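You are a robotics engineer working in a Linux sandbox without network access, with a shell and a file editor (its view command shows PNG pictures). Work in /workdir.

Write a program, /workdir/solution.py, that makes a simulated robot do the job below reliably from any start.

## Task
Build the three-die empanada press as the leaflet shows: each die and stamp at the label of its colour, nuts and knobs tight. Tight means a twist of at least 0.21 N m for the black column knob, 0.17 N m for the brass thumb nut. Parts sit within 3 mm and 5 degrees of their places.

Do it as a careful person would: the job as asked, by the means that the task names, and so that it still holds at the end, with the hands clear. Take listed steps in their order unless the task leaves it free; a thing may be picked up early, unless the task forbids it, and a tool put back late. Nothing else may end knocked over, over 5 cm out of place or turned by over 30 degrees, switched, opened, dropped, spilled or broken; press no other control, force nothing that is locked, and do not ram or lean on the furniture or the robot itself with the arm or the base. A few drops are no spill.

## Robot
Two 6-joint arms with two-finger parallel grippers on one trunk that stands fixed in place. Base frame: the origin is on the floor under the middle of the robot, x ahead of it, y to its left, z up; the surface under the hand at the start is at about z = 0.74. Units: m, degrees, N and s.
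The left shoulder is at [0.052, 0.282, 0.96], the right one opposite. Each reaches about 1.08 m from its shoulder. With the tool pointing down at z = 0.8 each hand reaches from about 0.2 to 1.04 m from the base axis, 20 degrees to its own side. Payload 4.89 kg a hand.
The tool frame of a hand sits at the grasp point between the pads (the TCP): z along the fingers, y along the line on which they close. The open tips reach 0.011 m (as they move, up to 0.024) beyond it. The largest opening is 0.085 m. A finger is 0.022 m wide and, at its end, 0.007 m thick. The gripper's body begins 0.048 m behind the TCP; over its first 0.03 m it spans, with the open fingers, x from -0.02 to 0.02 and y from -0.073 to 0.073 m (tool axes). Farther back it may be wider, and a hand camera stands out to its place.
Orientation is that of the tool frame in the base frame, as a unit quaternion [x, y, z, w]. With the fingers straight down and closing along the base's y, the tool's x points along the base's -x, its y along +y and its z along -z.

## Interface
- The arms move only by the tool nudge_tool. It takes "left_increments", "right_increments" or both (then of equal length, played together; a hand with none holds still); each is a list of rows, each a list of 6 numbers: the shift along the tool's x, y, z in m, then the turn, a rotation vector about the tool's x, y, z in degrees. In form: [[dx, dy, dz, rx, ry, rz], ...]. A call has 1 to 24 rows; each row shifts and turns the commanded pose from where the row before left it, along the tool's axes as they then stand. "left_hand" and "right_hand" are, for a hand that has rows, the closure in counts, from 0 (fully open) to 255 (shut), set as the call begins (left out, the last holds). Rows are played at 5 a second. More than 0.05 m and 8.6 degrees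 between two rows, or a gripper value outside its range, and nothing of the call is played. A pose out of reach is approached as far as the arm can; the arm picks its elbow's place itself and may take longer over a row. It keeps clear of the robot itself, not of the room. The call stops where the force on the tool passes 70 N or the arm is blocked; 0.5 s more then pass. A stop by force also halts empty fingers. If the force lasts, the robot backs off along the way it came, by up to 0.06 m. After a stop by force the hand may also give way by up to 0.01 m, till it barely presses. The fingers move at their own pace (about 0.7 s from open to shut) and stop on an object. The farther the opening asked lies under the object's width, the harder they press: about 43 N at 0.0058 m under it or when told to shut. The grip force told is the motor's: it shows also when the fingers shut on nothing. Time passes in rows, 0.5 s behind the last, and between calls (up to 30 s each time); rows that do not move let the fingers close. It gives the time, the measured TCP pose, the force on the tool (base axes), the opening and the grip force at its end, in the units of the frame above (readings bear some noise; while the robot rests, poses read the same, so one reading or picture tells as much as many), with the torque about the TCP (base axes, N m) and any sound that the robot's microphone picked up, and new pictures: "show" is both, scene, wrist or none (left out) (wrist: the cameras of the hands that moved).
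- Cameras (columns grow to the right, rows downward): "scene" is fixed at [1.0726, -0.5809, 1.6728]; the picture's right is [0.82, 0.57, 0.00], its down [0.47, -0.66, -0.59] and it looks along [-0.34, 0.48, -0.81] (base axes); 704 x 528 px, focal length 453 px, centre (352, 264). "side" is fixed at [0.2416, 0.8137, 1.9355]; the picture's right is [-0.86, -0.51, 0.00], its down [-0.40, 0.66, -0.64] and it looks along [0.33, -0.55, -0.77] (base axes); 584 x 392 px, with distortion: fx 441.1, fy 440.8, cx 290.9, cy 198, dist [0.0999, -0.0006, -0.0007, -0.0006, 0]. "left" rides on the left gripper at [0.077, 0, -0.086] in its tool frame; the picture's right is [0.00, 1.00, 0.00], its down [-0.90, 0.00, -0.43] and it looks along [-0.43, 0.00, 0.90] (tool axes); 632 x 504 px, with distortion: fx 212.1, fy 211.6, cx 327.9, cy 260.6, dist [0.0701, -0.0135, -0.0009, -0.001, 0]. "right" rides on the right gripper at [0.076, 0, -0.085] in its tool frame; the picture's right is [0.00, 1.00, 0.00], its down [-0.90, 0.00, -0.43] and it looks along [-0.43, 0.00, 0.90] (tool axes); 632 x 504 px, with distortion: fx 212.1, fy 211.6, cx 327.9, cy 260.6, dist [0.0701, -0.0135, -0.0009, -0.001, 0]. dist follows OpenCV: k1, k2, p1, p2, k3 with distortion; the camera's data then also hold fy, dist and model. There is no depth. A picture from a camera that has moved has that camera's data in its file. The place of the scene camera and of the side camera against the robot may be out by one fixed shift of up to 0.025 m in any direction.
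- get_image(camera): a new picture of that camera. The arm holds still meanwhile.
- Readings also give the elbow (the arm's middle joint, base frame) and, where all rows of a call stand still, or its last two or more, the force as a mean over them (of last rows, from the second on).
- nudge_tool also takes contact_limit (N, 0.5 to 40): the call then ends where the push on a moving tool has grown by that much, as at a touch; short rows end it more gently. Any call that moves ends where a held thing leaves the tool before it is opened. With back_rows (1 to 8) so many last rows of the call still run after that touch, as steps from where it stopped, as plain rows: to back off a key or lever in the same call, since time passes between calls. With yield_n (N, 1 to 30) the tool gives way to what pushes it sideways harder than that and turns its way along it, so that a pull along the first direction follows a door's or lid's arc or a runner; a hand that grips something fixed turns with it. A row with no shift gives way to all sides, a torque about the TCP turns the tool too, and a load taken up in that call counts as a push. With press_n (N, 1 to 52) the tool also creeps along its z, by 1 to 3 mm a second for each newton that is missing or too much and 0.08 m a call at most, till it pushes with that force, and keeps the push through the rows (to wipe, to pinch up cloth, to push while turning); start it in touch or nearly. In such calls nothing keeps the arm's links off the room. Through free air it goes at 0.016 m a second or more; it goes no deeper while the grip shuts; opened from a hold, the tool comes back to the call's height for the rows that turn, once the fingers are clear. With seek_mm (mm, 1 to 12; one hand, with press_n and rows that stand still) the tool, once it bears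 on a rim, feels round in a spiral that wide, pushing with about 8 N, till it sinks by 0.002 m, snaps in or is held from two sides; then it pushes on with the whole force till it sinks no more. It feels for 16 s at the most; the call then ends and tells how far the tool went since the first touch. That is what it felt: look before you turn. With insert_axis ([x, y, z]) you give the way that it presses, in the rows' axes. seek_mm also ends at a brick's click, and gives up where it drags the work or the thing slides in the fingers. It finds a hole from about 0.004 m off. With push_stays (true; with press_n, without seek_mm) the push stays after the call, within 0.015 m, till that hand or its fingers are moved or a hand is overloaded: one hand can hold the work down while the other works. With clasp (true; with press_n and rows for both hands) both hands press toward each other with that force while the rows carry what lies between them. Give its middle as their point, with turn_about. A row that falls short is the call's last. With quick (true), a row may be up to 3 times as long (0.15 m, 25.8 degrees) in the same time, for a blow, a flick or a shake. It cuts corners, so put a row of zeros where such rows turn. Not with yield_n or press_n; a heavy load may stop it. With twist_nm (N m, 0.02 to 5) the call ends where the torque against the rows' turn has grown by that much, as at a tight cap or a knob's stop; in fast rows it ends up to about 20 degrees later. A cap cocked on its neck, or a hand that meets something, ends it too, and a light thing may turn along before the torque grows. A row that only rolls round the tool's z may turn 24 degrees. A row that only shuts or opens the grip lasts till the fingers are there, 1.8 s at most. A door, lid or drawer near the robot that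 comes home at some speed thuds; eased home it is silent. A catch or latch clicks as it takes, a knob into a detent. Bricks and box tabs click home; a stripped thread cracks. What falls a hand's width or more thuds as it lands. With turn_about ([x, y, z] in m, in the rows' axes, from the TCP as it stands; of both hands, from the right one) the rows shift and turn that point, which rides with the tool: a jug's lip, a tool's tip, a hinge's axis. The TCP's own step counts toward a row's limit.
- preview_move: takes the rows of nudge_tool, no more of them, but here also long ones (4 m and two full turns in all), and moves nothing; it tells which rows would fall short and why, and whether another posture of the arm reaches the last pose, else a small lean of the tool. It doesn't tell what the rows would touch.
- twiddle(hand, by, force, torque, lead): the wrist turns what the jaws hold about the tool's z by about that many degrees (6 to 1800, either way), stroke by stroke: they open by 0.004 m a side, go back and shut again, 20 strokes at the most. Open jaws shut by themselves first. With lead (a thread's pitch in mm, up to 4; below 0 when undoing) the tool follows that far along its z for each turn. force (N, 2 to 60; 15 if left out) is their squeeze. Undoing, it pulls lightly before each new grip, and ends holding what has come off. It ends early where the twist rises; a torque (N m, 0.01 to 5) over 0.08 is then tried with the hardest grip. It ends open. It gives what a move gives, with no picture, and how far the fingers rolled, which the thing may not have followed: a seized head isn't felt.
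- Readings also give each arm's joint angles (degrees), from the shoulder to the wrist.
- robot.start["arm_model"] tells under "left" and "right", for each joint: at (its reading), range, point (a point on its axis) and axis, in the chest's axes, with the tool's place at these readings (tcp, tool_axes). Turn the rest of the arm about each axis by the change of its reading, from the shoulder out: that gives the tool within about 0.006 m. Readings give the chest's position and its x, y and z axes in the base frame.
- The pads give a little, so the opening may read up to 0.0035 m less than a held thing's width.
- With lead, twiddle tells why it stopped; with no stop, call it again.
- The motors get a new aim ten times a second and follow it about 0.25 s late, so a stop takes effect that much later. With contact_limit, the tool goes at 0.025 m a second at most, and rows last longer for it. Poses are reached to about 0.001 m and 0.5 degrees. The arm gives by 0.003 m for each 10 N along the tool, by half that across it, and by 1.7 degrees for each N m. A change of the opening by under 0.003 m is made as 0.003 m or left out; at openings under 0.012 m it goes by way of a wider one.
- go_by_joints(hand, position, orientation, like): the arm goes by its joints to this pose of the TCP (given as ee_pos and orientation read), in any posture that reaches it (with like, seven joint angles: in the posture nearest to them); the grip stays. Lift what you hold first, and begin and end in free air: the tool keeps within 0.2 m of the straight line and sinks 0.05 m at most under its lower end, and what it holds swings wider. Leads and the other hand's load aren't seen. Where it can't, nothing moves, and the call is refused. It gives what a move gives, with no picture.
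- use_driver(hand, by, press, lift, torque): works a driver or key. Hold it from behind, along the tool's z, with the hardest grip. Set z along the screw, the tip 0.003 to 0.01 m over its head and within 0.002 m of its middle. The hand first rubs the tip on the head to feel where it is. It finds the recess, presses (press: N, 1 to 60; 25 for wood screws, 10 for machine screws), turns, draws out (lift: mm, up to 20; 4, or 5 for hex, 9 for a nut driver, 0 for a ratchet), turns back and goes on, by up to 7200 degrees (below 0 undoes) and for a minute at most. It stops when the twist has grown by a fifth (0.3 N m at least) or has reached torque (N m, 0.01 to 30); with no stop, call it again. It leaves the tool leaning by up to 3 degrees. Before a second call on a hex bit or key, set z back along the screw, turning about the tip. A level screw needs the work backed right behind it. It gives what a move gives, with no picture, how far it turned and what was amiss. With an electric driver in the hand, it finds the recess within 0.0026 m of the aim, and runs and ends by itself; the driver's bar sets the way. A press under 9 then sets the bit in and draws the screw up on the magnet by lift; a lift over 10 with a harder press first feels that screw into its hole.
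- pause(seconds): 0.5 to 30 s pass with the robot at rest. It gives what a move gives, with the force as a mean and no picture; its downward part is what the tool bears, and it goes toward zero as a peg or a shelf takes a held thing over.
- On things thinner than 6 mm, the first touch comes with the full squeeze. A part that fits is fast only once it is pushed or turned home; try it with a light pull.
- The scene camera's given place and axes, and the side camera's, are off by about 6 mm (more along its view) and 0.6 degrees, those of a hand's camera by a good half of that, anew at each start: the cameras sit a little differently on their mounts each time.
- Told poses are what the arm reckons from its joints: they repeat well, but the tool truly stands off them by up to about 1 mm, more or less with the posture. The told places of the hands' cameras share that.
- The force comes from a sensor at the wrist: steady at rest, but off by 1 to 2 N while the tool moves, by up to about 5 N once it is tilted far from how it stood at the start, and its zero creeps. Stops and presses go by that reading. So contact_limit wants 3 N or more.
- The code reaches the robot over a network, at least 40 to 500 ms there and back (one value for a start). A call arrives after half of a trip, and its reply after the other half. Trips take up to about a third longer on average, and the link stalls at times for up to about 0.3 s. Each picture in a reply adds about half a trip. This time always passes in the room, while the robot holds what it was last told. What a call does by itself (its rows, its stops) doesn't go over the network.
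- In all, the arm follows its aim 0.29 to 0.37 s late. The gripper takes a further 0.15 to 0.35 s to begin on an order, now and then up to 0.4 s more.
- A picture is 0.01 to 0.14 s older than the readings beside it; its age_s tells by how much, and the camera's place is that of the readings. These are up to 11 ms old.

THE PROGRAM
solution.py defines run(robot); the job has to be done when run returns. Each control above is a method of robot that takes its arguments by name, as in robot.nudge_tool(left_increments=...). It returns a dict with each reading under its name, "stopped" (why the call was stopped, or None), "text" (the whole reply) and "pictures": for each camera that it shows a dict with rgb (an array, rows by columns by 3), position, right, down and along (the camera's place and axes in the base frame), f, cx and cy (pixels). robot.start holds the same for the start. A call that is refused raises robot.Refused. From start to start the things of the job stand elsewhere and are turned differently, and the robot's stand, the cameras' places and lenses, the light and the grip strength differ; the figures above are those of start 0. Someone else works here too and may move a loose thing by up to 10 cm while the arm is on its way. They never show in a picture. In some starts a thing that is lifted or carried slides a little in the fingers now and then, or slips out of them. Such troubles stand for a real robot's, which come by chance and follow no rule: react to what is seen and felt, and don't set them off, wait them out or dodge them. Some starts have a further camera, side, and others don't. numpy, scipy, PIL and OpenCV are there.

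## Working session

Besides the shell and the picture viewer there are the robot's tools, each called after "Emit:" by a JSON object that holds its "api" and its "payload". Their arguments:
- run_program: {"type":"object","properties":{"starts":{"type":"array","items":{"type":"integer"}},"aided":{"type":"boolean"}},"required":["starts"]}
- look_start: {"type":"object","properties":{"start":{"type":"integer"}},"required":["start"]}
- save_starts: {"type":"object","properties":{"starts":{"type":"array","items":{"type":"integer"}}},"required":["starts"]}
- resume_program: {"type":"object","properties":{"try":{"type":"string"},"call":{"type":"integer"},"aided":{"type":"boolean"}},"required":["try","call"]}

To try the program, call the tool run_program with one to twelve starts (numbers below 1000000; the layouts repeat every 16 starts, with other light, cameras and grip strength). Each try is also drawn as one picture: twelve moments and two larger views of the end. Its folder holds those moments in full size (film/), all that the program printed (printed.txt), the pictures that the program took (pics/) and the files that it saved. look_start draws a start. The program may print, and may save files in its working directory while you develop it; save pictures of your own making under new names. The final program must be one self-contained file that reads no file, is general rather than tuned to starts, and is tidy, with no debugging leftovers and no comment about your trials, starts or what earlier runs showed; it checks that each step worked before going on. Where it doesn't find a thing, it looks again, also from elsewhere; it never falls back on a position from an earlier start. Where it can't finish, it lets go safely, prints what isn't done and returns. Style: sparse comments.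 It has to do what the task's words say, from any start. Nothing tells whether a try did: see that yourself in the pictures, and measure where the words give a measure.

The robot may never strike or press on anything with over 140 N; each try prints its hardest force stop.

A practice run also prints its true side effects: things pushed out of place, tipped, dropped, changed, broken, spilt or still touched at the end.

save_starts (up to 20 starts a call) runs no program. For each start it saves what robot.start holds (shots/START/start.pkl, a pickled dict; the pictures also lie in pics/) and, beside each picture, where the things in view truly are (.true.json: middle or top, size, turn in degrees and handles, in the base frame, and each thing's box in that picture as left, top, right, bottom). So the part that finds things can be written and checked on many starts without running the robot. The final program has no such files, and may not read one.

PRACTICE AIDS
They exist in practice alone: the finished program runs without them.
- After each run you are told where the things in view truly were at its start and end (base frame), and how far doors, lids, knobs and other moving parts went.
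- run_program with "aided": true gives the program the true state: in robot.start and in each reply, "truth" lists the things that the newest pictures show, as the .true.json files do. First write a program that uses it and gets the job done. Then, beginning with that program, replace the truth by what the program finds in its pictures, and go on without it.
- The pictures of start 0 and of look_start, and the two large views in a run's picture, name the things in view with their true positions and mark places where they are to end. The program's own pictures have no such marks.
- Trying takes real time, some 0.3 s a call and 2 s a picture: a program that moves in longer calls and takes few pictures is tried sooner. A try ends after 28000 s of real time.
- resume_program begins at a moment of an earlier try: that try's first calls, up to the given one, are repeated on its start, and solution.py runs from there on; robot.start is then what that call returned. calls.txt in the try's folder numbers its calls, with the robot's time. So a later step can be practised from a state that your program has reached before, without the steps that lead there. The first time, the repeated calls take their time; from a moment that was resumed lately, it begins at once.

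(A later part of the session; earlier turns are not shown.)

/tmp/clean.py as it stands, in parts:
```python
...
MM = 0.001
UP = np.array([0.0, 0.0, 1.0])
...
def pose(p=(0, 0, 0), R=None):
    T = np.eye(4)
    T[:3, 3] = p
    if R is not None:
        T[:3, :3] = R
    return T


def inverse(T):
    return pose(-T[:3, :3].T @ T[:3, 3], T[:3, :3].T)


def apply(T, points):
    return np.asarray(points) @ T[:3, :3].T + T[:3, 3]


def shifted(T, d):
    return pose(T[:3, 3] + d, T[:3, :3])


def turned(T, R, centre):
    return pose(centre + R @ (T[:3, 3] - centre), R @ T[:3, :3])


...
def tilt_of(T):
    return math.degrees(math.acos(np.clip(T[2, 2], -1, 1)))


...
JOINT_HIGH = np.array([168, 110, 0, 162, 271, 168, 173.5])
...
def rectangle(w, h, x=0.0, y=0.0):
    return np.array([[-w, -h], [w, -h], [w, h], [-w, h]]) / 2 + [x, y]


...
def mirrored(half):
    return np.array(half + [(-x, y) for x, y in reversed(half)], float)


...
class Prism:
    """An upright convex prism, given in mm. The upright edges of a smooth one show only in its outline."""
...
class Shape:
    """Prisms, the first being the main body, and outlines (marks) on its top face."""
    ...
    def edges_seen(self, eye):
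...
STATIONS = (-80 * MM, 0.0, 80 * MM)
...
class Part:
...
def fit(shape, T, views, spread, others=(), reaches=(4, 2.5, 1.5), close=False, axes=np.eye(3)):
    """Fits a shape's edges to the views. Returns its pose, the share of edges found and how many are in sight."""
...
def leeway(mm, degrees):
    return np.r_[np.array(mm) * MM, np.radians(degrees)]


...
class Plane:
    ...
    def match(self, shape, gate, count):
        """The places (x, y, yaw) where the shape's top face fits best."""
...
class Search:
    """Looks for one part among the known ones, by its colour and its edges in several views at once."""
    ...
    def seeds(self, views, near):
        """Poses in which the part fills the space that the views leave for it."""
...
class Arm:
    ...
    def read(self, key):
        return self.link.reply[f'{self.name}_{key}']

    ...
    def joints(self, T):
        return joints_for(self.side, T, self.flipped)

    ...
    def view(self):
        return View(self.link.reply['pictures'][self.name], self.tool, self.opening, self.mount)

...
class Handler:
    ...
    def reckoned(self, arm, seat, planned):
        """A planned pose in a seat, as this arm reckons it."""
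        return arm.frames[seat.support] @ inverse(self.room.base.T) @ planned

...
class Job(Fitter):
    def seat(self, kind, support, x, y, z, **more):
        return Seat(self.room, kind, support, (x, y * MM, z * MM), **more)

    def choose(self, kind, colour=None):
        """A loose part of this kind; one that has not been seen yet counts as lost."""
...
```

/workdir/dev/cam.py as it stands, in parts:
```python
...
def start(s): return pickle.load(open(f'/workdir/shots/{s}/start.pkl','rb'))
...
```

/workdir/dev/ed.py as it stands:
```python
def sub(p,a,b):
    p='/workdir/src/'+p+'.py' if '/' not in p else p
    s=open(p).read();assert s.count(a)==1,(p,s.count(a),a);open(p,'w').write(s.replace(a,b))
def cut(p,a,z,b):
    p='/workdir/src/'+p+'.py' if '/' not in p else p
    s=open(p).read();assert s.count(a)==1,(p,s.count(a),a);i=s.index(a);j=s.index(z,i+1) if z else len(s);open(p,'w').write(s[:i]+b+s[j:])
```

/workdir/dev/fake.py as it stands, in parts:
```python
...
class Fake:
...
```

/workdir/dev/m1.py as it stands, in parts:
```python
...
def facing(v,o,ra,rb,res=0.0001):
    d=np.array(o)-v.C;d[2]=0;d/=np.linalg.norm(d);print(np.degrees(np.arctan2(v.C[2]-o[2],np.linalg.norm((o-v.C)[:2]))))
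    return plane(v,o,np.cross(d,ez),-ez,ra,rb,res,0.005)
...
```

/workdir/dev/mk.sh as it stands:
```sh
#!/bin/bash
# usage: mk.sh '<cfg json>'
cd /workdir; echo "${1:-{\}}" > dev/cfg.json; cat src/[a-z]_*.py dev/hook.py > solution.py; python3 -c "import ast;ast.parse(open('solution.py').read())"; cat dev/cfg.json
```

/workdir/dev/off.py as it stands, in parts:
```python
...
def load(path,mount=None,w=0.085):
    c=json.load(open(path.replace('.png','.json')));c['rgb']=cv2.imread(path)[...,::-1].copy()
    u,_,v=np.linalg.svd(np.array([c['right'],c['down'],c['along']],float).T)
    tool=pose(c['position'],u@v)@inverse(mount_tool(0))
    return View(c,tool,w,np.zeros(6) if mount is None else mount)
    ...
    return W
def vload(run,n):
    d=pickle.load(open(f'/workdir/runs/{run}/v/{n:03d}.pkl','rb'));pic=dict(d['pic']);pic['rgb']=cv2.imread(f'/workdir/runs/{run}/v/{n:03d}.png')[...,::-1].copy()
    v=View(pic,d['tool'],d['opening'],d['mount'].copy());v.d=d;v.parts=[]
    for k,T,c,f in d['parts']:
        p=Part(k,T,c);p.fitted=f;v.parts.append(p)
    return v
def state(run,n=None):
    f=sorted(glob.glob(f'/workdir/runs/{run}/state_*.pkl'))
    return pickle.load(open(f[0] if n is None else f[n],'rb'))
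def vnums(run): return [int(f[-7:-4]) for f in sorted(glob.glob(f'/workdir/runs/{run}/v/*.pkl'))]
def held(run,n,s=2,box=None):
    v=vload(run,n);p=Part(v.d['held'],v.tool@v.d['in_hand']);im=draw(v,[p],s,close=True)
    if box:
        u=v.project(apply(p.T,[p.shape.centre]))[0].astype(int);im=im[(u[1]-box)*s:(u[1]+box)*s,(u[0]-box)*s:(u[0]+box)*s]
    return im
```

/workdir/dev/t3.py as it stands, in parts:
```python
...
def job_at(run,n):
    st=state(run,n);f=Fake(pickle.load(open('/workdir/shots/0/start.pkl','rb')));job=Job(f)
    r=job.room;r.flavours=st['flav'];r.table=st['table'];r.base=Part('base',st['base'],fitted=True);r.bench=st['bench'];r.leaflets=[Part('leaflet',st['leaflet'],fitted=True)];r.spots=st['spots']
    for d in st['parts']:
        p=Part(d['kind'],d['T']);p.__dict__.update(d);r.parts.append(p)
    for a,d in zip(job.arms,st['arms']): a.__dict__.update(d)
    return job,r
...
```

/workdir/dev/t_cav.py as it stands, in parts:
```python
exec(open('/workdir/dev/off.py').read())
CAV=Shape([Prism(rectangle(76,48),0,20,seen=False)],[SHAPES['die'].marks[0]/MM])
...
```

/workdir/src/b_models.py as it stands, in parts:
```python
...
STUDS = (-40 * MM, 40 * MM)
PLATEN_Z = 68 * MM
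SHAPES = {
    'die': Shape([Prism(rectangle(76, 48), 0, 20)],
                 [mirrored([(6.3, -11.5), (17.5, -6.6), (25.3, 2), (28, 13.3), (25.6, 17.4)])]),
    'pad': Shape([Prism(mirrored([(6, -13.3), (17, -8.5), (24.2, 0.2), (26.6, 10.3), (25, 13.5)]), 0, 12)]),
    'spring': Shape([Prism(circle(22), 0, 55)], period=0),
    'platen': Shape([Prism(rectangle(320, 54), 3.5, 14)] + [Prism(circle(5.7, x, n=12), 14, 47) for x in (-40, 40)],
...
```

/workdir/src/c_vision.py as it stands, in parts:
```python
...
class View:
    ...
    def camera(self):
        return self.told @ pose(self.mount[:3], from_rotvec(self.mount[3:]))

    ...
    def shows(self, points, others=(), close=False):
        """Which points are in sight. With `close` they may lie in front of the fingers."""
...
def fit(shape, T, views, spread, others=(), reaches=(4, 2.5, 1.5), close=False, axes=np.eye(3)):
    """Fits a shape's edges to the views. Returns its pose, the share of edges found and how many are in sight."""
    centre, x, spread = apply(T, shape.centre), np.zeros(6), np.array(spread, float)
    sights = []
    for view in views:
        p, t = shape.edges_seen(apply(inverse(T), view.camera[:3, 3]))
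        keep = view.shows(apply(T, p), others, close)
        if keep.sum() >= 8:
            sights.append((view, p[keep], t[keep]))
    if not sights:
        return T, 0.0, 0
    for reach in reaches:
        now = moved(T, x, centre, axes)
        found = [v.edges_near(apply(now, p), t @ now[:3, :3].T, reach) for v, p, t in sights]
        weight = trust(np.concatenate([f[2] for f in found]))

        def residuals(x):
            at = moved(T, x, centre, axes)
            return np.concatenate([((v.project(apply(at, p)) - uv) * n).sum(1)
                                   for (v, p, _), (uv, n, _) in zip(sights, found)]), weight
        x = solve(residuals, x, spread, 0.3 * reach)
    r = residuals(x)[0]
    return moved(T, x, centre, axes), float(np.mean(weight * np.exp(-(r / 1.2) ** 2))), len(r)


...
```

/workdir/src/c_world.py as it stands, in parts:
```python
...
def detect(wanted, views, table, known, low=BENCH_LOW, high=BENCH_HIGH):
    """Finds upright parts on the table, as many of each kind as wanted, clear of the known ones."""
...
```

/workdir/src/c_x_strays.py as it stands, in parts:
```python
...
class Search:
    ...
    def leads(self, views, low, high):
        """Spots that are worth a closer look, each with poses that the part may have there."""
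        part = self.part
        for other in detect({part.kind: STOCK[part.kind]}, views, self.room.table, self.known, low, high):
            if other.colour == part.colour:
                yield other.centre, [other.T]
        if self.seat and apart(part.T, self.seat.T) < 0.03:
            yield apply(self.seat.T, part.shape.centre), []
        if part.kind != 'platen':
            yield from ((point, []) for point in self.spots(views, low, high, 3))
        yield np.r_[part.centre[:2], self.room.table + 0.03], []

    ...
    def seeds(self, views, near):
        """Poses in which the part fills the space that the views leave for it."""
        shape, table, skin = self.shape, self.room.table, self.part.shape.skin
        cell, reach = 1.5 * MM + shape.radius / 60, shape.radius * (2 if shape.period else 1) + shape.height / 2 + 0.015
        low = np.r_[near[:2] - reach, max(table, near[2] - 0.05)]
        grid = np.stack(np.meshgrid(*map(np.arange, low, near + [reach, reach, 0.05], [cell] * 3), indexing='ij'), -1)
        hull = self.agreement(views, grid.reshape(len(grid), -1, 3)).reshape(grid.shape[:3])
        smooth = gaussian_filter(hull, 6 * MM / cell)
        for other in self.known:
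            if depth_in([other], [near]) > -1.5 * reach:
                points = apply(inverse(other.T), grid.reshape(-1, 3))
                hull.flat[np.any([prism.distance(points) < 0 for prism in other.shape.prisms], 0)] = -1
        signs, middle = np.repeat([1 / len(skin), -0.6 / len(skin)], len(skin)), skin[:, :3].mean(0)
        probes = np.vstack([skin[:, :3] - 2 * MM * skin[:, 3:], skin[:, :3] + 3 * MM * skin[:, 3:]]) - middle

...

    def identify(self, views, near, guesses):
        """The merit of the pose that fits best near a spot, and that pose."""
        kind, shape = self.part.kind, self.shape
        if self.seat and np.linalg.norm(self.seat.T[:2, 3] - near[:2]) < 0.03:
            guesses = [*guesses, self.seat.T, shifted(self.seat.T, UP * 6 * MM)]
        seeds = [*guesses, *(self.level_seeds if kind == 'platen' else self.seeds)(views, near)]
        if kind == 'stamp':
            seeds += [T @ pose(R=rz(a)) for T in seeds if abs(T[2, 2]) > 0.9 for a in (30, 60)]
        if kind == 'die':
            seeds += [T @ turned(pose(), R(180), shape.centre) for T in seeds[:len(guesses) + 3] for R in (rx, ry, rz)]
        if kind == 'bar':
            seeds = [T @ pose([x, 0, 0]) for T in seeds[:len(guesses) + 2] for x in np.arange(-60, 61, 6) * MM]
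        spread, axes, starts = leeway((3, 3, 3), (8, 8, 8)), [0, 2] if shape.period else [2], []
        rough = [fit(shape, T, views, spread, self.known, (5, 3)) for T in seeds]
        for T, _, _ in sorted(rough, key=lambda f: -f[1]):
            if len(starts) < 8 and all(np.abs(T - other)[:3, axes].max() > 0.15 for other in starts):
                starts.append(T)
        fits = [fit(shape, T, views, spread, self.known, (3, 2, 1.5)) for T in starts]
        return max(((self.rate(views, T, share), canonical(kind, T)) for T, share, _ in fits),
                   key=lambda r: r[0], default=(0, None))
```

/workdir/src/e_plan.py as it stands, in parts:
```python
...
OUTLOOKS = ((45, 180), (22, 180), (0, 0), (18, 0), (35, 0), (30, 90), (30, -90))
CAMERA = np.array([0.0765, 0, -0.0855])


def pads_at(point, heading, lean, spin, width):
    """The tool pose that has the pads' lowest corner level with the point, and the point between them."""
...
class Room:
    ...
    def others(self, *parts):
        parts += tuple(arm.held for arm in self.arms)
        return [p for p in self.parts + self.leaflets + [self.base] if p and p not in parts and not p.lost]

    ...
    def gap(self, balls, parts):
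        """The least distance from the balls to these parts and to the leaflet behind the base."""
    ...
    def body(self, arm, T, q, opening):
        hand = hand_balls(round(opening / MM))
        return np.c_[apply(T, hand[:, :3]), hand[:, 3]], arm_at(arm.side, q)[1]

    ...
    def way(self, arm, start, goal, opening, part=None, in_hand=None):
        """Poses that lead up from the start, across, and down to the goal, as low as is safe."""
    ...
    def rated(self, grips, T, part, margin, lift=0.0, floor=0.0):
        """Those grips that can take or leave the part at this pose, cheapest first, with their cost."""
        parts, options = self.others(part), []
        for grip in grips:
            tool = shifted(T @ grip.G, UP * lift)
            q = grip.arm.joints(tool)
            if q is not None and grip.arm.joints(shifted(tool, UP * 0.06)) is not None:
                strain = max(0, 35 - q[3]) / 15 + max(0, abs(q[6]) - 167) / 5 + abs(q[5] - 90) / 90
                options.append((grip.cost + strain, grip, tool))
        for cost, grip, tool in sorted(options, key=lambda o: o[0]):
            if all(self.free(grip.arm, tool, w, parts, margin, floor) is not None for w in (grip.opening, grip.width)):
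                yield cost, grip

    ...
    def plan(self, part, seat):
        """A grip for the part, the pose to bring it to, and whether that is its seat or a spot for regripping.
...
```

```bash
cd /workdir && cat dev/fake.py; cat src/a_geo.py | sed -n 75,170p; sed -n 1,60p runs/029_start68/log.txt | grep -n -A3 -B3 'grasp' | head -30
```

```text
# kinematic dry run of the planner on the true layouts
import glob,json,pickle,sys,time
for f in sorted(glob.glob('/workdir/src/[a-z]_*.py')): exec(compile(open(f).read(),f,'exec'))
class Fake:
    Refused=RuntimeError
    def __init__(s,st): s.start=dict(st);s.r=dict(st);s.rows=0;s.calls=0
    def nudge_tool(s,**k):
        r=s.r=dict(s.r);r['stopped']=None;s.calls+=1
        for n,sg in (('left',1),('right',-1)):
            if n+'_increments' in k:
                T=s.__dict__.get(n,pose(r[n+'_ee_pos'],Rotation.from_quat(r[n+'_orientation']).as_matrix()));s.rows+=len(k[n+'_increments'])
                for row in k[n+'_increments']:
                    lim=3 if k.get('quick') else 1
                    assert np.linalg.norm(row[:3])<0.05*lim and np.linalg.norm(row[3:])<8.6*lim,row
                    T=T@pose(row[:3],from_rotvec(np.radians(row[3:])));q=joints_for(sg,T,s.__dict__.get(n+'f',False))
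                    if q is None: print('  IK!',n,T[:3,3].round(3))
                    else:
                        if abs(q[6]-r[n+'_joint angles'][6])>40: print('  JUMP',n,q,r[n+'_joint angles'])
                        r[n+'_joint angles']=q
                s.__dict__[n]=T;r[n+'_ee_pos']=T[:3,3];r[n+'_orientation']=Rotation.from_matrix(T[:3,:3]).as_quat()
                if n+'_hand' in k: r[n+'_grip_width']=s.width if k[n+'_hand']==255 else 0.085*(1-k[n+'_hand']/255)
        return r
    def go_by_joints(s,hand,position,orientation,like):
        r=s.r=dict(s.r);s.__dict__[hand]=pose(position,Rotation.from_quat(orientation).as_matrix());s.__dict__[hand+'f']=like[5]<0
        r[hand+'_ee_pos']=position;r[hand+'_orientation']=orientation;r[hand+'_joint angles']=like;return r
    """Poses from just after A up to B, no more than a step and a turn (degrees) apart."""
    d, v = B[:3, 3] - A[:3, 3], rotvec(A[:3, :3].T @ B[:3, :3])
    n = max(1, math.ceil(max(np.linalg.norm(d) / step, math.degrees(np.linalg.norm(v)) / turn) - 1e-6))
    return [pose(A[:3, 3] + d * k / n, A[:3, :3] @ from_rotvec(v * k / n)) for k in range(1, n + 1)]


def wrap(deg, period=360):
    return (deg + period / 2) % period - period / 2


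def yaw_of(T):
    return math.degrees(math.atan2(T[1, 0], T[0, 0]))


def tilt_of(T):
    return math.degrees(math.acos(np.clip(T[2, 2], -1, 1)))


def apart(A, B):
    return float(np.linalg.norm(A[:2, 3] - B[:2, 3]))


def tool_axes(heading, lean, spin):
    """Fingers leaning towards a heading. Spin 0 has the camera below the hand, 180 above it."""
    return rz(heading) @ ry(-lean) @ rz(spin) @ np.diag([-1.0, 1.0, -1.0])


# ---------------------------------------------------------------- arm and gripper

JOINT_LOW = np.array([-168, -93, 0, 8, -64, -168, -173.5])
JOINT_HIGH = np.array([168, 110, 0, 162, 271, 168, 173.5])
UPPER_ARM, FOREARM, WRIST_OFFSET, WRIST_LINK, HAND = 0.425, 0.392, 0.134, 0.1, 0.242
FLIP_TOOL = np.diag([-1.0, 1.0, -1.0])


def shoulder(side):
    return np.array([0.06, 0.42 * side, 0.96])


def joints_for(side, T, flipped=False):
    """Joint angles for a tool pose, or None where it is out of reach."""
    w = T[:3, 3] - HAND * T[:3, 2] - shoulder(side)
    r = math.hypot(w[0], w[1])
    if r < 0.25:
        return None
    pan = math.degrees(math.atan2(w[1], w[0]) + side * math.asin(WRIST_OFFSET / r))
    M = rz(-pan) @ T[:3, :3] @ FLIP_TOOL
    sway = math.degrees(math.asin(max(-1.0, min(1.0, -M[1, 2]))))
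    pitch = math.degrees(math.atan2(M[0, 2], M[2, 2]))
    roll = math.degrees(math.atan2(M[1, 0], M[1, 1]))
    if flipped:
        sway, pitch, roll = 180 - sway, pitch + 180, roll + 180
    u = math.sqrt(r * r - WRIST_OFFSET ** 2) - WRIST_LINK * math.cos(math.radians(pitch))
    v = w[2] + WRIST_LINK * math.sin(math.radians(pitch))
    c = (u * u + v * v - UPPER_ARM ** 2 - FOREARM ** 2) / (2 * UPPER_ARM * FOREARM)
    if abs(c) > 1:
        return None
    bend = math.acos(c)
    lift = math.atan2(u, v) - math.atan2(FOREARM * math.sin(bend), UPPER_ARM + FOREARM * c)
    lift, bend = math.degrees(lift), math.degrees(bend)
    q = np.array([-side * pan, lift, 0, bend, (lift + bend - pitch + 76) % 360 - 76,
                  wrap(90 + side * sway), wrap(side * roll)])
    return q if (q >= JOINT_LOW).all() and (q <= JOINT_HIGH).all() else None


def arm_at(side, q):
    """The tool pose, and balls (x, y, z, radius) that cover the forearm and the wrist."""
    A = rz(-side * q[0])
    B = A @ ry(q[1] + q[3] - q[4])
    R = B @ rx(side * (q[5] - 90)) @ rz(side * q[6]) @ FLIP_TOOL
    elbow = shoulder(side) + A @ ry(q[1])[:, 2] * UPPER_ARM
    forearm_end = elbow + A @ ry(q[1] + q[3])[:, 2] * FOREARM
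    knuckle = forearm_end - side * WRIST_OFFSET * A[:, 1]
    wrist = knuckle + WRIST_LINK * B[:, 0]
    chain = [(elbow, forearm_end, 0.05), (forearm_end + side * 0.02 * A[:, 1], knuckle, 0.046),
             (knuckle - 0.03 * B[:, 0], wrist, 0.047), (wrist - 0.02 * R[:, 2], wrist + 0.11 * R[:, 2], 0.046)]
    f = np.linspace(0, 1, 6)[:, None]
    balls = np.vstack([np.c_[a + (b - a) * f, np.full(6, r)] for a, b, r in chain])
    return pose(wrist + HAND * R[:, 2], R), balls


def tip_reach(opening):
    """How far the finger tips lie beyond the TCP."""
    return math.sqrt(0.0575 ** 2 - (opening / 2 - 0.0057) ** 2) - 0.033


def counts(opening):
    return int(np.clip(round(255 * (1 - opening / 0.085)), 0, 255))

7-24 78 DONE look the table over cpu 38
8-24 78 plan red die (left,(-6.00,-0.00),10,45,180) 90 direct
9-26 115 refit red die [0.305 -0.596] 0.13 0.88 95
10:29 121 grasp red die [0.1 0.2 1.4] 75.90 42.30
11-29 121 TROUBLE die 1 no free way for the left arm
12-42 169 identify red die [699.4 341.2 749.2] 5 1.93 [699.9 340.6 758.7] 179.56
13-42 169 right red die 179.56 left 0.13 44.84 [700 310 763.2] 90.00
14-43 180 refit red die [0.019 0.082] 0.11 0.95 58
15:46 187 grasp red die [0.06 -0.18 0.69] 75.90 42.30
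16-60 243 identify red die [686.9 330 766.2] 5 1.85 [711.1 327.6 762.7] 90.09
17-60 243 right red die 90.09 right 0.12 37.59 [700 310 739.2] 0.00
18-63 260 refit red die [1.1 2.4] 0.38 0.77 121
19:66 267 grasp red die [-0.4 -0.08 0.48] 75.90 42.80
20-82 331 identify red die [697.7 310.6 749.2] 5 1.86 [698 309.9 758.5] 179.95
21-82 331 right red die 179.95 left 0.12 45.00 [700 310 763.2] 90.00
22-83 341 refit red die [0.167 0.212] 0.08 0.94 58
23:86 347 grasp red die [0.15 -0.2 0.05] 75.90 42.40
24-100 404 identify red die [688.8 327.1 766.2] 5 1.82 [710.2 327.3 762.8] 90.10
25-100 404 right red die 90.10 right 0.12 37.60 [700 310 739.2] 0.00
26-103 420 refit red die [1.1 1.8] 0.36 0.86 121
27:106 427 grasp red die [-0.26 -0.33 0.81] 75.90 42.50
28-122 490 identify red die [698.5 310.4 749.2] 5 1.85 [698.9 309.8 758.5] 179.79
29-122 490 right red die 179.79 left 0.12 45.03 [700 310 763.2] 90.00
30-123 500 refit red die [0.568 0.217] -0.14 0.94 58
31:126 506 grasp red die [-0.12 0.33 -0.07] 75.90 42.30
32-140 563 identify red die [689.1 327.2 766.2] 5 1.81 [710.6 327.4 762.7] 90.07
33-140 563 right red die 90.07 right 0.12 37.57 [700 310 739.2] 0.00
34-143 580 refit red die [1.4 2.3] 0.18 0.76 121
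35:146 587 grasp red die [0.53 0.37 0.39] 75.90 42.40
36-162 651 identify red die [697.6 310.3 749.2] 5 1.86 [698.1 309.7 758.5] 179.78
```

```bash
cd /workdir && python3 - <<'E'
exec(open('/workdir/dev/ed.py').read())
sub('c_vision.py',"""        p, t = shape.edges_seen(apply(inverse(T), view.camera[:3, 3]))
        keep = view.shows(apply(T, p), others, close)
        if keep.sum() >= 8:
""","""        p, t = shape.edges_seen(apply(inverse(T), view.camera[:3, 3]))
        keep = view.shows(apply(T, p), others, close) if len(p) else []
        if np.sum(keep) >= 8:
""")
E
cd dev && (timeout 560 python3 t_cav.py > /tmp/cav.txt 2>&1 &) ; cat > /tmp/b.py <<'E'
import os;os.chdir('/workdir/dev')
exec(open('fake.py').read())
src=open('off.py').read();exec(src[src.index('def vload('):src.index('def held(')])
run='029_start68';st=state(run,0);f=Fake(pickle.load(open('/workdir/shots/0/start.pkl','rb')));j=Job(f);r=j.room
r.flavours=st['flav'];r.table=st['table'];r.base=Part('base',st['base']);r.base.fitted=True;r.bench=st['bench'];r.leaflets=[Part('leaflet',st['leaflet'],fitted=True)];r.spots=st['spots']
for d in st['parts']:
    p=Part(d['kind'],d['T']);p.__dict__.update(d);r.parts.append(p)
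for a,d in zip(j.arms,st['arms']): a.__dict__.update(d)
part=j.choose('die','red');seat=j.seat('die','base',STATIONS[0],0,18,entry=7,sure=3.5,period=360)
g,T,_=r.plan(part,seat);arm=g.arm
print(arm.joints(part.T@g.G).round(1),arm.joints(T@g.G).round(1))
w=r.way(arm,part.T@g.G,shifted(T,UP*0.013)@g.G,g.width,part,inverse(g.G))
for x in w: print((x[:3,3]*1000).round(),arm.joints(x).round(1), '%.1f'%(1000*r.gap(r.body(arm,x,arm.joints(x),g.width)[0],r.others(part))))
for dz,dx,dy in itertools.product((0,1.4,3),(0,0.3),(0,-0.6)):
  s=shifted(part.T@g.G,np.array([dx,dy,dz])*MM)
  print(dz,dx,dy,[r.way(arm,s,shifted(j.reckoned(arm,seat,T),UP*h*MM)@inverse(inverse(s)@part.T),g.width,part,inverse(s)@part.T) is not None for h in (13,19)])
E
python3 /tmp/b.py
```

```text
[   1.6   46.4    0.   121.4  211.2  103.4 -166.2] [   9.5   67.1    0.    60.5  172.2   96.8 -173.2]
[682. 324. 791.] [   1.6   42.7    0.   122.2  208.3  103.4 -166.2] 1000.0
[682. 324. 815.] [   1.6   39.1    0.   122.7  205.1  103.4 -166.2] 1000.0
[682. 324. 839.] [   1.6   35.4    0.   123.   201.8  103.4 -166.2] 1000.0
[682. 324. 863.] [   1.6   31.9    0.   123.1  198.3  103.4 -166.2] 1000.0
[682. 324. 887.] [   1.6   28.5    0.   122.9  194.7  103.4 -166.2] 1000.0
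[682. 324. 887.] [   1.6   28.5    0.   122.9  194.7  103.4 -166.2] 1000.0
[719. 304. 887.] [   3.2   31.5    0.   116.6  191.6  102.9 -166.7] 1000.0
[755. 283. 887.] [   4.5   34.7    0.   110.1  188.4  102.3 -167.4] 1000.0
[791. 263. 887.] [   5.6   38.     0.   103.3  185.1  101.6 -168.1] 1000.0
[827. 242. 887.] [   6.6   41.4    0.    96.2  181.6  100.8 -169. ] 1000.0
[863. 221. 887.] [   7.5   45.1    0.    88.6  177.9   99.9 -170. ] 1000.0
[899. 201. 887.] [   8.2   49.1    0.    80.5  173.9   98.9 -171. ] 1000.0
[935. 180. 887.] [   8.9   53.5    0.    71.5  169.4   97.8 -172.1] 1000.0
[972. 160. 887.] [   9.5   58.4    0.    61.4  164.4   96.8 -173.2] 31.8
[972. 160. 887.] [   9.5   58.4    0.    61.4  164.4   96.8 -173.2] 31.8
[972. 160. 869.] [   9.5   59.8    0.    61.5  165.9   96.8 -173.2] 19.2
[972. 160. 852.] [   9.5   61.2    0.    61.6  167.4   96.8 -173.2] 15.1
[972. 160. 834.] [   9.5   62.7    0.    61.4  168.8   96.8 -173.2] 11.9
[972. 160. 816.] [   9.5   64.3    0.    61.2  170.1   96.8 -173.2] 8.7
[972. 160. 798.] [   9.5   65.9    0.    60.8  171.3   96.8 -173.2] 4.8
0 0 0 [True, True]
0 0 -0.6 [True, True]
0 0.3 0 [True, True]
0 0.3 -0.6 [True, True]
1.4 0 0 [True, True]
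1.4 0 -0.6 [True, True]
1.4 0.3 0 [True, True]
1.4 0.3 -0.6 [True, True]
3 0 0 [True, True]
3 0 -0.6 [True, True]
3 0.3 0 [True, True]
3 0.3 -0.6 [True, True]Traceback (most recent call last):
  File "<stdin>", line 2, in <module>
  File "<string>", line 3, in sub
FileNotFoundError: [Errno 2] No such file or directory: '/workdir/src/c_vision.py.py'
```

```bash
cd /workdir && pkill -f t_cav.py; python3 - <<'E'
exec(open('/workdir/dev/ed.py').read())
sub('c_vision',"""        keep = view.shows(apply(T, p), others, close)
        if keep.sum() >= 8:
""","""        keep = view.shows(apply(T, p), others, close) if len(p) else []
        if np.sum(keep) >= 8:
""")
sub('e_plan',"""            if q is not None and grip.arm.joints(shifted(tool, UP * 0.06)) is not None:
                strain = max(0, 35 - q[3]) / 15 + max(0, abs(q[6]) - 167)""","""            if q is not None and abs(q[6]) < ROLL and grip.arm.joints(shifted(tool, UP * 0.06)) is not None:
                strain = max(0, 35 - q[3]) / 15 + max(0, abs(q[6]) - 167)""")
sub('e_plan',"""CAMERA = np.array([0.0765, 0, -0.0855])
""","""CAMERA = np.array([0.0765, 0, -0.0855])
# The most that a plan may ask of the last joint; the rest of its range is kept for corrections.
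ROLL = JOINT_HIGH[6] - 1.5
""")
E
cd dev && (timeout 560 python3 t_cav.py > /tmp/cav.txt 2>&1 &) ; FROM=di timeout 560 python3 dry.py 0 1 2 3 4 5 6 7 8 9 10 11 12 13 14 15; cat /tmp/cav.txt
```

```text
the press is built
0 31s rows 1890 calls 215 di:l45/1 di:l45/1* di:r45/1 di:r45/1 pa:l22/1 pa:l30/0 pa:r35/1 sp:l45/1 sp:l45/1 pl:l45/1@87 co:l45/1 co:r45/1 kn:r45/1 [l14/160] kn:r45/1 [r29/144] st:r45/1 st:l45/1 st:l45/1 ba:l45/1 nu:r45/1 [l47/144] nu:l45/1 [l47/120]
the press is built
1 28s rows 2297 calls 257 di:l47/0 di:l10/1* di:r35/1 di:r45/1 pa:l10/1* pa:l45/1 pa:l30/0 pa:l10/1* pa:r45/1 sp:l45/1 sp:l45/1 pl:r45/1@87 co:r45/1* co:l45/1 co:r45/1 kn:l45/1 [l29/120] kn:r45/1 [r47/120] st:l35/1 st:r45/1 st:r35/1 HAND ba:l35/1* ba:r35/1 nu:r45/1 [l47/112] nu:r45/1 [r47/96]
the press is built
2 25s rows 2011 calls 234 di:l47/0 di:l35/1 di:l35/1 pa:l30/0 pa:l15/0* pa:l35/1 pa:l45/1* pa:l30/0 sp:l45/1 sp:l45/1 pl:l45/1@93 co:l45/1 co:r45/1 kn:r22/1* kn:l45/1 [l29/136] kn:r45/1 [r47/96] st:l35/1 st:l35/1 st:r45/1 HAND ba:r35/1 nu:l45/1 [l47/128] nu:r45/1 [l47/112]
the press is built
3 41s rows 1905 calls 214 di:r45/1 di:l22/1* di:l45/1 di:r45/1 pa:l45/1 pa:l30/0 pa:l35/1 sp:l45/1 sp:l45/1 pl:l45/1@87 co:l45/1 co:r45/1 kn:r45/1 [l29/152] kn:r45/1 [r14/152] st:l45/1 st:l45/1 st:r35/1 ba:r45/1 nu:l45/1 [l47/136] nu:r45/1 [r29/128]
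the press is built
4 26s rows 2160 calls 240 di:l47/0 di:l10/1* di:l45/1 di:l35/1 pa:l30/0 pa:l30/0 pa:l45/1* pa:r45/1 sp:l45/1 sp:l45/1 pl:l30/0@93 co:l52/1 co:r45/1 kn:l45/1 [l47/144] kn:r45/1 [r47/112] st:l45/1 st:l35/1 st:l45/1 HAND ba:r35/1 nu:r45/1 [l47/120] nu:r45/1 [l47/104]
the press is built
5 36s rows 1818 calls 210 di:l45/1 di:r35/1 di:l22/1 pa:l45/1 pa:l30/0 pa:l22/1* pa:r45/1 sp:l45/1 sp:l45/1 pl:r45/1@93 co:r45/1 co:r45/1 kn:r45/1 [l29/152] kn:r45/1 [r14/152] st:r45/1 st:r45/1 st:r35/1 ba:r45/1 nu:r45/1 [r47/120] nu:r45/1 [r29/128]
the press is built
6 32s rows 2097 calls 234 di:l45/1 di:l35/1* di:l45/1 di:r45/1 pa:l35/1 pa:l30/0 pa:l22/1* pa:r45/1 sp:l45/1 sp:r45/1 pl:l45/1@93 co:l45/1 co:r45/1 kn:l45/1 [l47/128] kn:r45/1 [r47/128] st:l35/1 st:r45/1 st:r35/1 HAND ba:r35/1 nu:r45/1 [l47/112] nu:r35/1 [r47/96]
the press is built
7 32s rows 1790 calls 204 di:l45/1 di:l45/1 di:r45/1 pa:l35/1 pa:l30/0 pa:r45/1 sp:l45/1 sp:l45/1 pl:r45/1@93 co:r45/1 co:r45/1 kn:l45/1 [l29/152] kn:r45/1 [r14/152] st:l45/1 st:r45/1 st:r35/1 ba:r45/1 nu:r45/1 [l47/128] nu:r45/1 [r29/128]
the press is built
8 24s rows 2105 calls 227 di:l22/1 di:l45/1* di:r45/1 di:l22/1 pa:l22/1 pa:l35/1 pa:l35/1* pa:r45/1 sp:l45/1 sp:l45/1 pl:r45/1@93 co:l45/1 co:r45/1 kn:l45/1 [l0/248] kn:r45/1 [r29/136] st:l45/1 st:l35/1 st:r45/1 ba:l45/1 nu:l45/1 [l29/152] nu:r45/1 [l47/136]
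the press is built
9 21s rows 2175 calls 236 di:r45/1 di:l22/1* di:r45/1 di:l35/1* di:r45/1 pa:l22/1 pa:l0/0* pa:r45/1 pa:l30/0 sp:l45/1 sp:r45/1 pl:l45/1@87 co:r45/1 co:r45/1 kn:l45/1 [l14/160] kn:r45/1 [r29/144] st:l45/1 st:l45/1 st:l45/1 ba:l45/1 nu:r45/1 [l47/144] nu:r45/1 [r47/128]
the press is built
10 25s rows 1890 calls 218 di:l35/1 di:l22/1* di:l45/1 di:l22/1 pa:l45/1 pa:l45/1 pa:l10/1* pa:l45/1 sp:r45/1 sp:r45/1 pl:r45/1@93 co:l45/1 co:r45/1 kn:l45/1 [l29/152] kn:r45/1 [r14/152] st:l45/1 st:r45/1 st:r45/1 ba:r45/1 nu:r45/1 [r47/120] nu:r45/1 [r29/128]
the press is built
11 14s rows 1946 calls 217 di:l47/0 di:l35/1 di:l35/1 pa:l22/1 pa:l30/0 pa:l30/0 sp:l45/1 sp:r45/1 pl:l45/1@93 co:l45/1 co:r45/1 kn:l45/1 [l47/144] kn:r45/1 [r47/112] st:l45/1 st:l35/1 st:r45/1 HAND ba:l35/1 nu:r45/1 [l47/120] nu:r45/1 [l47/104]
the press is built
12 19s rows 1895 calls 216 di:r45/1 di:l22/1* di:r35/1 di:r35/1 pa:l30/0 pa:r45/1 pa:r45/1 sp:l45/1 sp:r45/1 pl:l45/1@87 co:r45/1 co:r35/1 kn:r45/1 [l47/144] kn:r45/1 [r0/248] st:l45/1 st:r35/1 st:r35/1 ba:r35/1 nu:r45/1 [r47/136] nu:r45/1 [r29/144]
the press is built
13 19s rows 1916 calls 221 di:l47/0 di:l45/1 di:l22/1* di:r35/1 pa:l45/1 pa:r45/1 pa:l30/0* pa:r45/1 sp:l45/1 sp:r45/1 pl:r45/1@87 co:l45/1 co:r45/1 kn:r45/1 [l47/144] kn:r45/1 [r0/248] st:l45/1 st:r35/1 st:r35/1 ba:r35/1 nu:r35/1 [r47/136] nu:r45/1 [r29/144]
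the press is built
14 12s rows 1955 calls 220 di:l47/0 di:l52/1 di:l47/0 pa:l45/1 pa:l47/0 pa:l47/0 sp:l45/1 sp:l52/1 pl:l45/1@98 co:r35/1* co:l45/1 co:r45/1 kn:l45/1 [l47/112] kn:r45/1 [r47/72] st:l30/0 st:l45/1 st:r45/1 HAND ba:r35/1 nu:l45/1 [l47/88] nu:r52/1 [l47/56]
the press is built
15 19s rows 1821 calls 211 di:l35/1 di:r35/1 di:l45/1 pa:l30/0 pa:l10/1* pa:r45/1 pa:r30/0 sp:l45/1 sp:r45/1 pl:l45/1@87 co:r45/1 co:r45/1 kn:r45/1 [l29/136] kn:r45/1 [r0/248] st:r45/1 st:r35/1 st:r35/1 ba:r35/1 nu:r45/1 [r29/120] nu:r45/1 [r29/144]
026_start34 53 green was 179.78 1.73 180:0.00/0   180:0.00/0     0:0.76/185   0:0.12/180
026_start34 71 green was 89.86 1.58  90:0.64/111  90:0.30/111  90:0.03/74   90:0.00/74 
026_start34 99 green was 0.66 1.84   1:0.86/180   1:0.10/185 179:0.00/0   179:0.00/0  
026_start34 131 yellow was 0.56 1.79   1:0.82/180   1:0.12/185 179:0.00/0   179:0.00/0  
026_start37 47 green was 0.31 1.88   0:0.87/185   0:0.09/185 180:0.00/0   180:0.00/0  
026_start47 69 green was 0.27 1.84   0:0.84/185   0:0.18/185 180:0.00/0   180:0.00/0  
027_start51 43 green was 0.16 1.81   0:0.87/111   0:0.11/111 180:0.00/0   180:0.00/0  
027_start51 59 green was 0.33 1.77   0:0.79/185   0:0.09/185 180:0.00/0   180:0.00/0  
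027_start53 64 green was 0.20 1.86   0:0.86/185   0:0.11/185 180:0.00/0   180:0.00/0  
027_start56 46 green was 0.10 1.86   0:0.87/185   0:0.15/185 180:0.00/0   180:0.00/0  
027_start56 68 green was 179.88 1.91 180:0.00/0   180:0.00/0     0:0.85/178   0:0.13/166
027_start56 85 green was 89.93 1.76  90:0.96/74   90:0.08/74   90:0.22/74   90:0.00/74 
027_start56 102 green was 179.98 1.78 180:0.00/0   180:0.00/0     0:0.80/185   0:0.11/185
027_start56 119 green was 89.88 1.62  90:0.92/74   90:0.15/74   90:0.02/74   90:0.19/74 
027_start56 136 green was 0.14 1.76 180:0.00/0   180:0.00/0     0:0.80/185   0:0.13/185
027_start57 75 yellow was 0.16 1.78   0:0.81/185   0:0.12/185 180:0.00/0   180:0.00/0  
029_start68 42 red was 179.56 1.93 180:0.00/0   180:0.00/0     0:0.81/185   0:0.12/185
029_start68 60 red was 90.09 1.85  90:0.92/74   90:0.07/74   90:0.06/74   90:0.00/74 
029_start68 82 red was 179.95 1.86 180:0.00/0   180:0.00/0     0:0.77/185   0:0.11/185
029_start68 100 red was 90.10 1.82  90:0.94/74   90:0.05/74   90:0.01/74   90:0.01/74 
029_start68 122 red was 179.79 1.85 180:0.00/0   180:0.00/0     0:0.11/185   0:0.81/185
029_start68 140 red was 90.07 1.81  90:0.86/74   90:0.06/74   90:0.07/74   90:0.00/74 
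029_start68 162 red was 179.78 1.86 180:0.00/0   180:0.00/0     0:0.76/185   0:0.12/185
029_start68 181 red was 90.00 1.69  90:0.89/74   90:0.05/74   90:0.00/72   90:0.00/74 
029_start68 200 red was 179.90 1.83 180:0.00/0   180:0.00/0     0:0.82/185   0:0.13/185
029_start68 228 red was 90.19 1.88  90:0.90/74   90:0.17/74   90:0.05/74   90:0.05/74 
029_start68 249 red was 179.80 1.86 180:0.00/0   180:0.00/0     0:0.77/185   0:0.12/185
029_start68 274 red was 89.85 1.22  90:0.15/111  90:0.10/111  90:0.21/74   90:0.25/74 
029_start68 291 red was 87.87 1.18  90:0.16/111  90:0.09/111  90:0.38/74   90:0.28/74 
029_start68 308 red was 89.71 1.20  90:0.15/111  90:0.10/111  90:0.34/74   90:0.18/74 
```

```bash
cd /workdir && python3 - <<'E'
exec(open('/workdir/dev/ed.py').read())
sub('b_models',"""PLATEN_Z = 68 * MM
SHAPES = {
    'die': Shape([Prism(rectangle(76, 48), 0, 20)],
                 [mirrored([(6.3, -11.5), (17.5, -6.6), (25.3, 2), (28, 13.3), (25.6, 17.4)])]),
""","""PLATEN_Z = 68 * MM
CAVITY = mirrored([(6.3, -11.5), (17.5, -6.6), (25.3, 2), (28, 13.3), (25.6, 17.4)])
SHAPES = {
    'die': Shape([Prism(rectangle(76, 48), 0, 20)], [CAVITY]),
    'cavity': Shape([Prism(rectangle(76, 48), 0, 20, seen=False)], [CAVITY]),
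""")
sub('c_x_strays',"""        if kind == 'die':
            seeds += [T @ turned(pose(), R(180), shape.centre) for T in seeds[:len(guesses) + 3] for R in (rx, ry, rz)]
""","")
sub('c_x_strays',"""        fits = [fit(shape, T, views, spread, self.known, (3, 2, 1.5)) for T in starts]
""","""        fits = [fit(shape, T, views, spread, self.known, (3, 2, 1.5)) for T in starts]
        if kind == 'die':
            fits = [fit(shape, self.facing(views, T), views, spread, self.known, (2, 1.5)) for T, _, _ in fits]
""")
sub('c_x_strays',"""    def identify(self, views, near, guesses):
""","""    def facing(self, views, T):
        \"\"\"Of the four ways in which a die fills the same block, the one that has the cavity where it is seen.\"\"\"
        def merit(way):
            _, share, count = fit(SHAPES['cavity'], way, views, leeway([0.5] * 3, [0.5] * 3), self.known, (2, 1.5))
            return share if count > 20 else 0.4
        return max([T] + [T @ turned(pose(), R(180), self.shape.centre) for R in (rx, ry, rz)], key=merit)

    def identify(self, views, near, guesses):
""")
sub('c_x_strays',"""        low = np.r_[near[:2] - reach, max(table, near[2] - 0.05)]
        grid = np.stack(np.meshgrid(*map(np.arange, low, near + [reach, reach, 0.05], [cell] * 3), indexing='ij'), -1)
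""","""        tall = 0.085 if self.part.kind == 'die' else 0.05
        low = np.r_[near[:2] - reach, max(table, near[2] - tall)]
        grid = np.stack(np.meshgrid(*map(np.arange, low, near + [reach, reach, tall], [cell] * 3), indexing='ij'), -1)
""")
sub('c_x_strays',"""        part = self.part
        for other in detect(""","""        part = self.part
        T, share, count = fit(self.shape, part.T, views, leeway((4, 4, 2), (5, 5, 5)), self.known)
        if share > 0.6 and count > 30:
            yield apply(T, self.shape.centre), [T]
        for other in detect(""")
E
cat > dev/t_cav.py <<'E'
exec(open('/workdir/dev/off.py').read())
for f in sorted(glob.glob('/workdir/runs/*/log.txt'))[int(sys.argv[1])::2]:
    run=f.split('/')[-2]
    if int(run[:3])<20: continue
    for l in open(f):
        m=re.match(r'(\d+) \d+ identify (\w+) die \[(.*?)\] (\d+) ([\d.]+) \[(.*?)\] ([\d.]+)',l)
        if not m: continue
        n=int(m[1]);k=int(m[4]);ns=[x for x in vnums(run) if x<=n][-k:]
        views=[vload(run,x) for x in ns];ps=views[-1].parts
        st=state(run,0) if glob.glob(f'/workdir/runs/{run}/state_*.pkl') else None
        if st is None: continue
        class R: pass
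        room=R();room.table=st['table'];room.bench=st['bench'];room.flavours=st['flav'];room.base=[p for p in ps if p.kind=='base'][0]
        room.others=lambda *a:[p for p in ps if not(p.kind=='die' and p.colour==m[2])]
        near=np.array(list(map(float,m[3].split())))*MM
        part=Part('die',pose(near),m[2]);s=Search(part,room,None);t0=time.time()
        merit,T=s.identify(views,near,[])
        print(run,n,m[2],'was %s %s'%(m[5],m[7]),'now %.2f'%merit,T is not None and ('%.0f'%tilt_of(T),(apply(T,part.shape.centre)*1000).round()),'%.0fs'%(time.time()-t0),flush=True)
E
cd dev; (timeout 560 python3 t_cav.py 0 > /tmp/cav0.txt 2>&1 &) ; timeout 560 python3 t_cav.py 1; sleep 45; cat /tmp/cav0.txt
```

```text
026_start37 47 green was 1.88 0.31 now 1.88 ('0', array([880., 252., 749.])) 6s
026_start47 69 green was 1.84 0.27 now 1.84 ('0', array([807., 148., 750.])) 6s
027_start51 43 green was 1.82 0.16 now 1.81 ('0', array([1072.,  233.,  749.])) 4s
027_start51 59 green was 1.77 0.33 now 1.77 ('0', array([701., 251., 749.])) 3s
027_start53 64 green was 1.86 0.20 now 1.86 ('0', array([799., 155., 750.])) 4s
027_start57 75 yellow was 1.78 0.16 now 1.78 ('0', array([714., 238., 749.])) 5s
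026_start34 53 green was 1.73 179.78 now 1.73 ('0', array([835., 350., 749.])) 7s
026_start34 71 green was 1.51 89.86 now 1.58 ('90', array([815., 355., 777.])) 6s
026_start34 99 green was 1.84 0.66 now 1.85 ('1', array([881., 161., 748.])) 5s
026_start34 131 yellow was 1.79 0.56 now 1.79 ('1', array([770., 239., 749.])) 5s
027_start56 46 green was 1.86 0.10 now 1.86 ('0', array([1018.,  483.,  750.])) 3s
027_start56 68 green was 1.91 179.88 now 1.89 ('0', array([880., 363., 750.])) 5s
027_start56 85 green was 1.77 89.93 now 1.77 ('90', array([690., 430., 778.])) 4s
027_start56 102 green was 1.78 179.98 now 1.78 ('0', array([670., 430., 750.])) 3s
027_start56 119 green was 1.62 89.88 now 1.62 ('90', array([661., 429., 778.])) 4s
027_start56 136 green was 1.76 0.14 now 1.76 ('0', array([670., 430., 750.])) 3s
029_start68 42 red was 1.93 179.56 now 1.90 ('0', array([700., 341., 749.])) 3s
029_start68 60 red was 1.85 90.09 now 1.85 ('90', array([706., 319., 763.])) 4s
029_start68 82 red was 1.86 179.95 now 1.83 ('0', array([698., 310., 748.])) 4s
029_start68 100 red was 1.82 90.10 now 1.82 ('90', array([705., 319., 763.])) 4s
029_start68 122 red was 1.85 179.79 now 1.83 ('0', array([699., 310., 748.])) 3s
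029_start68 140 red was 1.81 90.07 now 1.81 ('90', array([706., 319., 763.])) 4s
029_start68 162 red was 1.86 179.78 now 1.83 ('0', array([698., 310., 748.])) 4s
```

```bash
sleep 25; tail -12 /tmp/cav0.txt; cd /workdir; for s in 63 66 67 70; do echo == $s; cat runs/028_start$s/printed.txt; done
```

```text
029_start68 100 red was 1.82 90.10 now 1.82 ('90', array([705., 319., 763.])) 4s
029_start68 122 red was 1.85 179.79 now 1.83 ('0', array([699., 310., 748.])) 3s
029_start68 140 red was 1.81 90.07 now 1.81 ('90', array([706., 319., 763.])) 4s
029_start68 162 red was 1.86 179.78 now 1.83 ('0', array([698., 310., 748.])) 4s
029_start68 181 red was 1.69 90.00 now 1.69 ('90', array([693., 315., 763.])) 4s
029_start68 200 red was 1.83 179.90 now 1.81 ('0', array([699., 311., 748.])) 4s
029_start68 222 red was 0.24 3.03 now 1.47 ('90', array([699., 319., 777.])) 4s
029_start68 228 red was 1.88 90.19 now 1.89 ('90', array([699., 319., 777.])) 5s
029_start68 249 red was 1.86 179.80 now 1.84 ('0', array([698., 310., 749.])) 4s
029_start68 268 red was 0.25 90.40 now 0.52 ('90', array([731., 325., 783.])) 4s
029_start68 274 red was 1.21 89.85 now 1.91 ('90', array([692., 315., 776.])) 4s
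029_start68 285 red was 0.24 91.08 now 1.44 ('90', array([692., 315., 777.])) 4s
== 63
pad 3: the pad slipped out of the right hand
stamp 2: the yellow stamp did not go in
the press is built
== 66
nut 2: the fingers missed the nut
the press is built
== 67
die 3: the green die slipped out of the left hand
pad 2: the pad slipped out of the left hand
knob 1: the knob did not go in
the press is built
== 70
pad 1: the fingers missed the pad
the press is built
```

```bash
cd /workdir && dev/mk.sh '{}'
```

```text
{}
```

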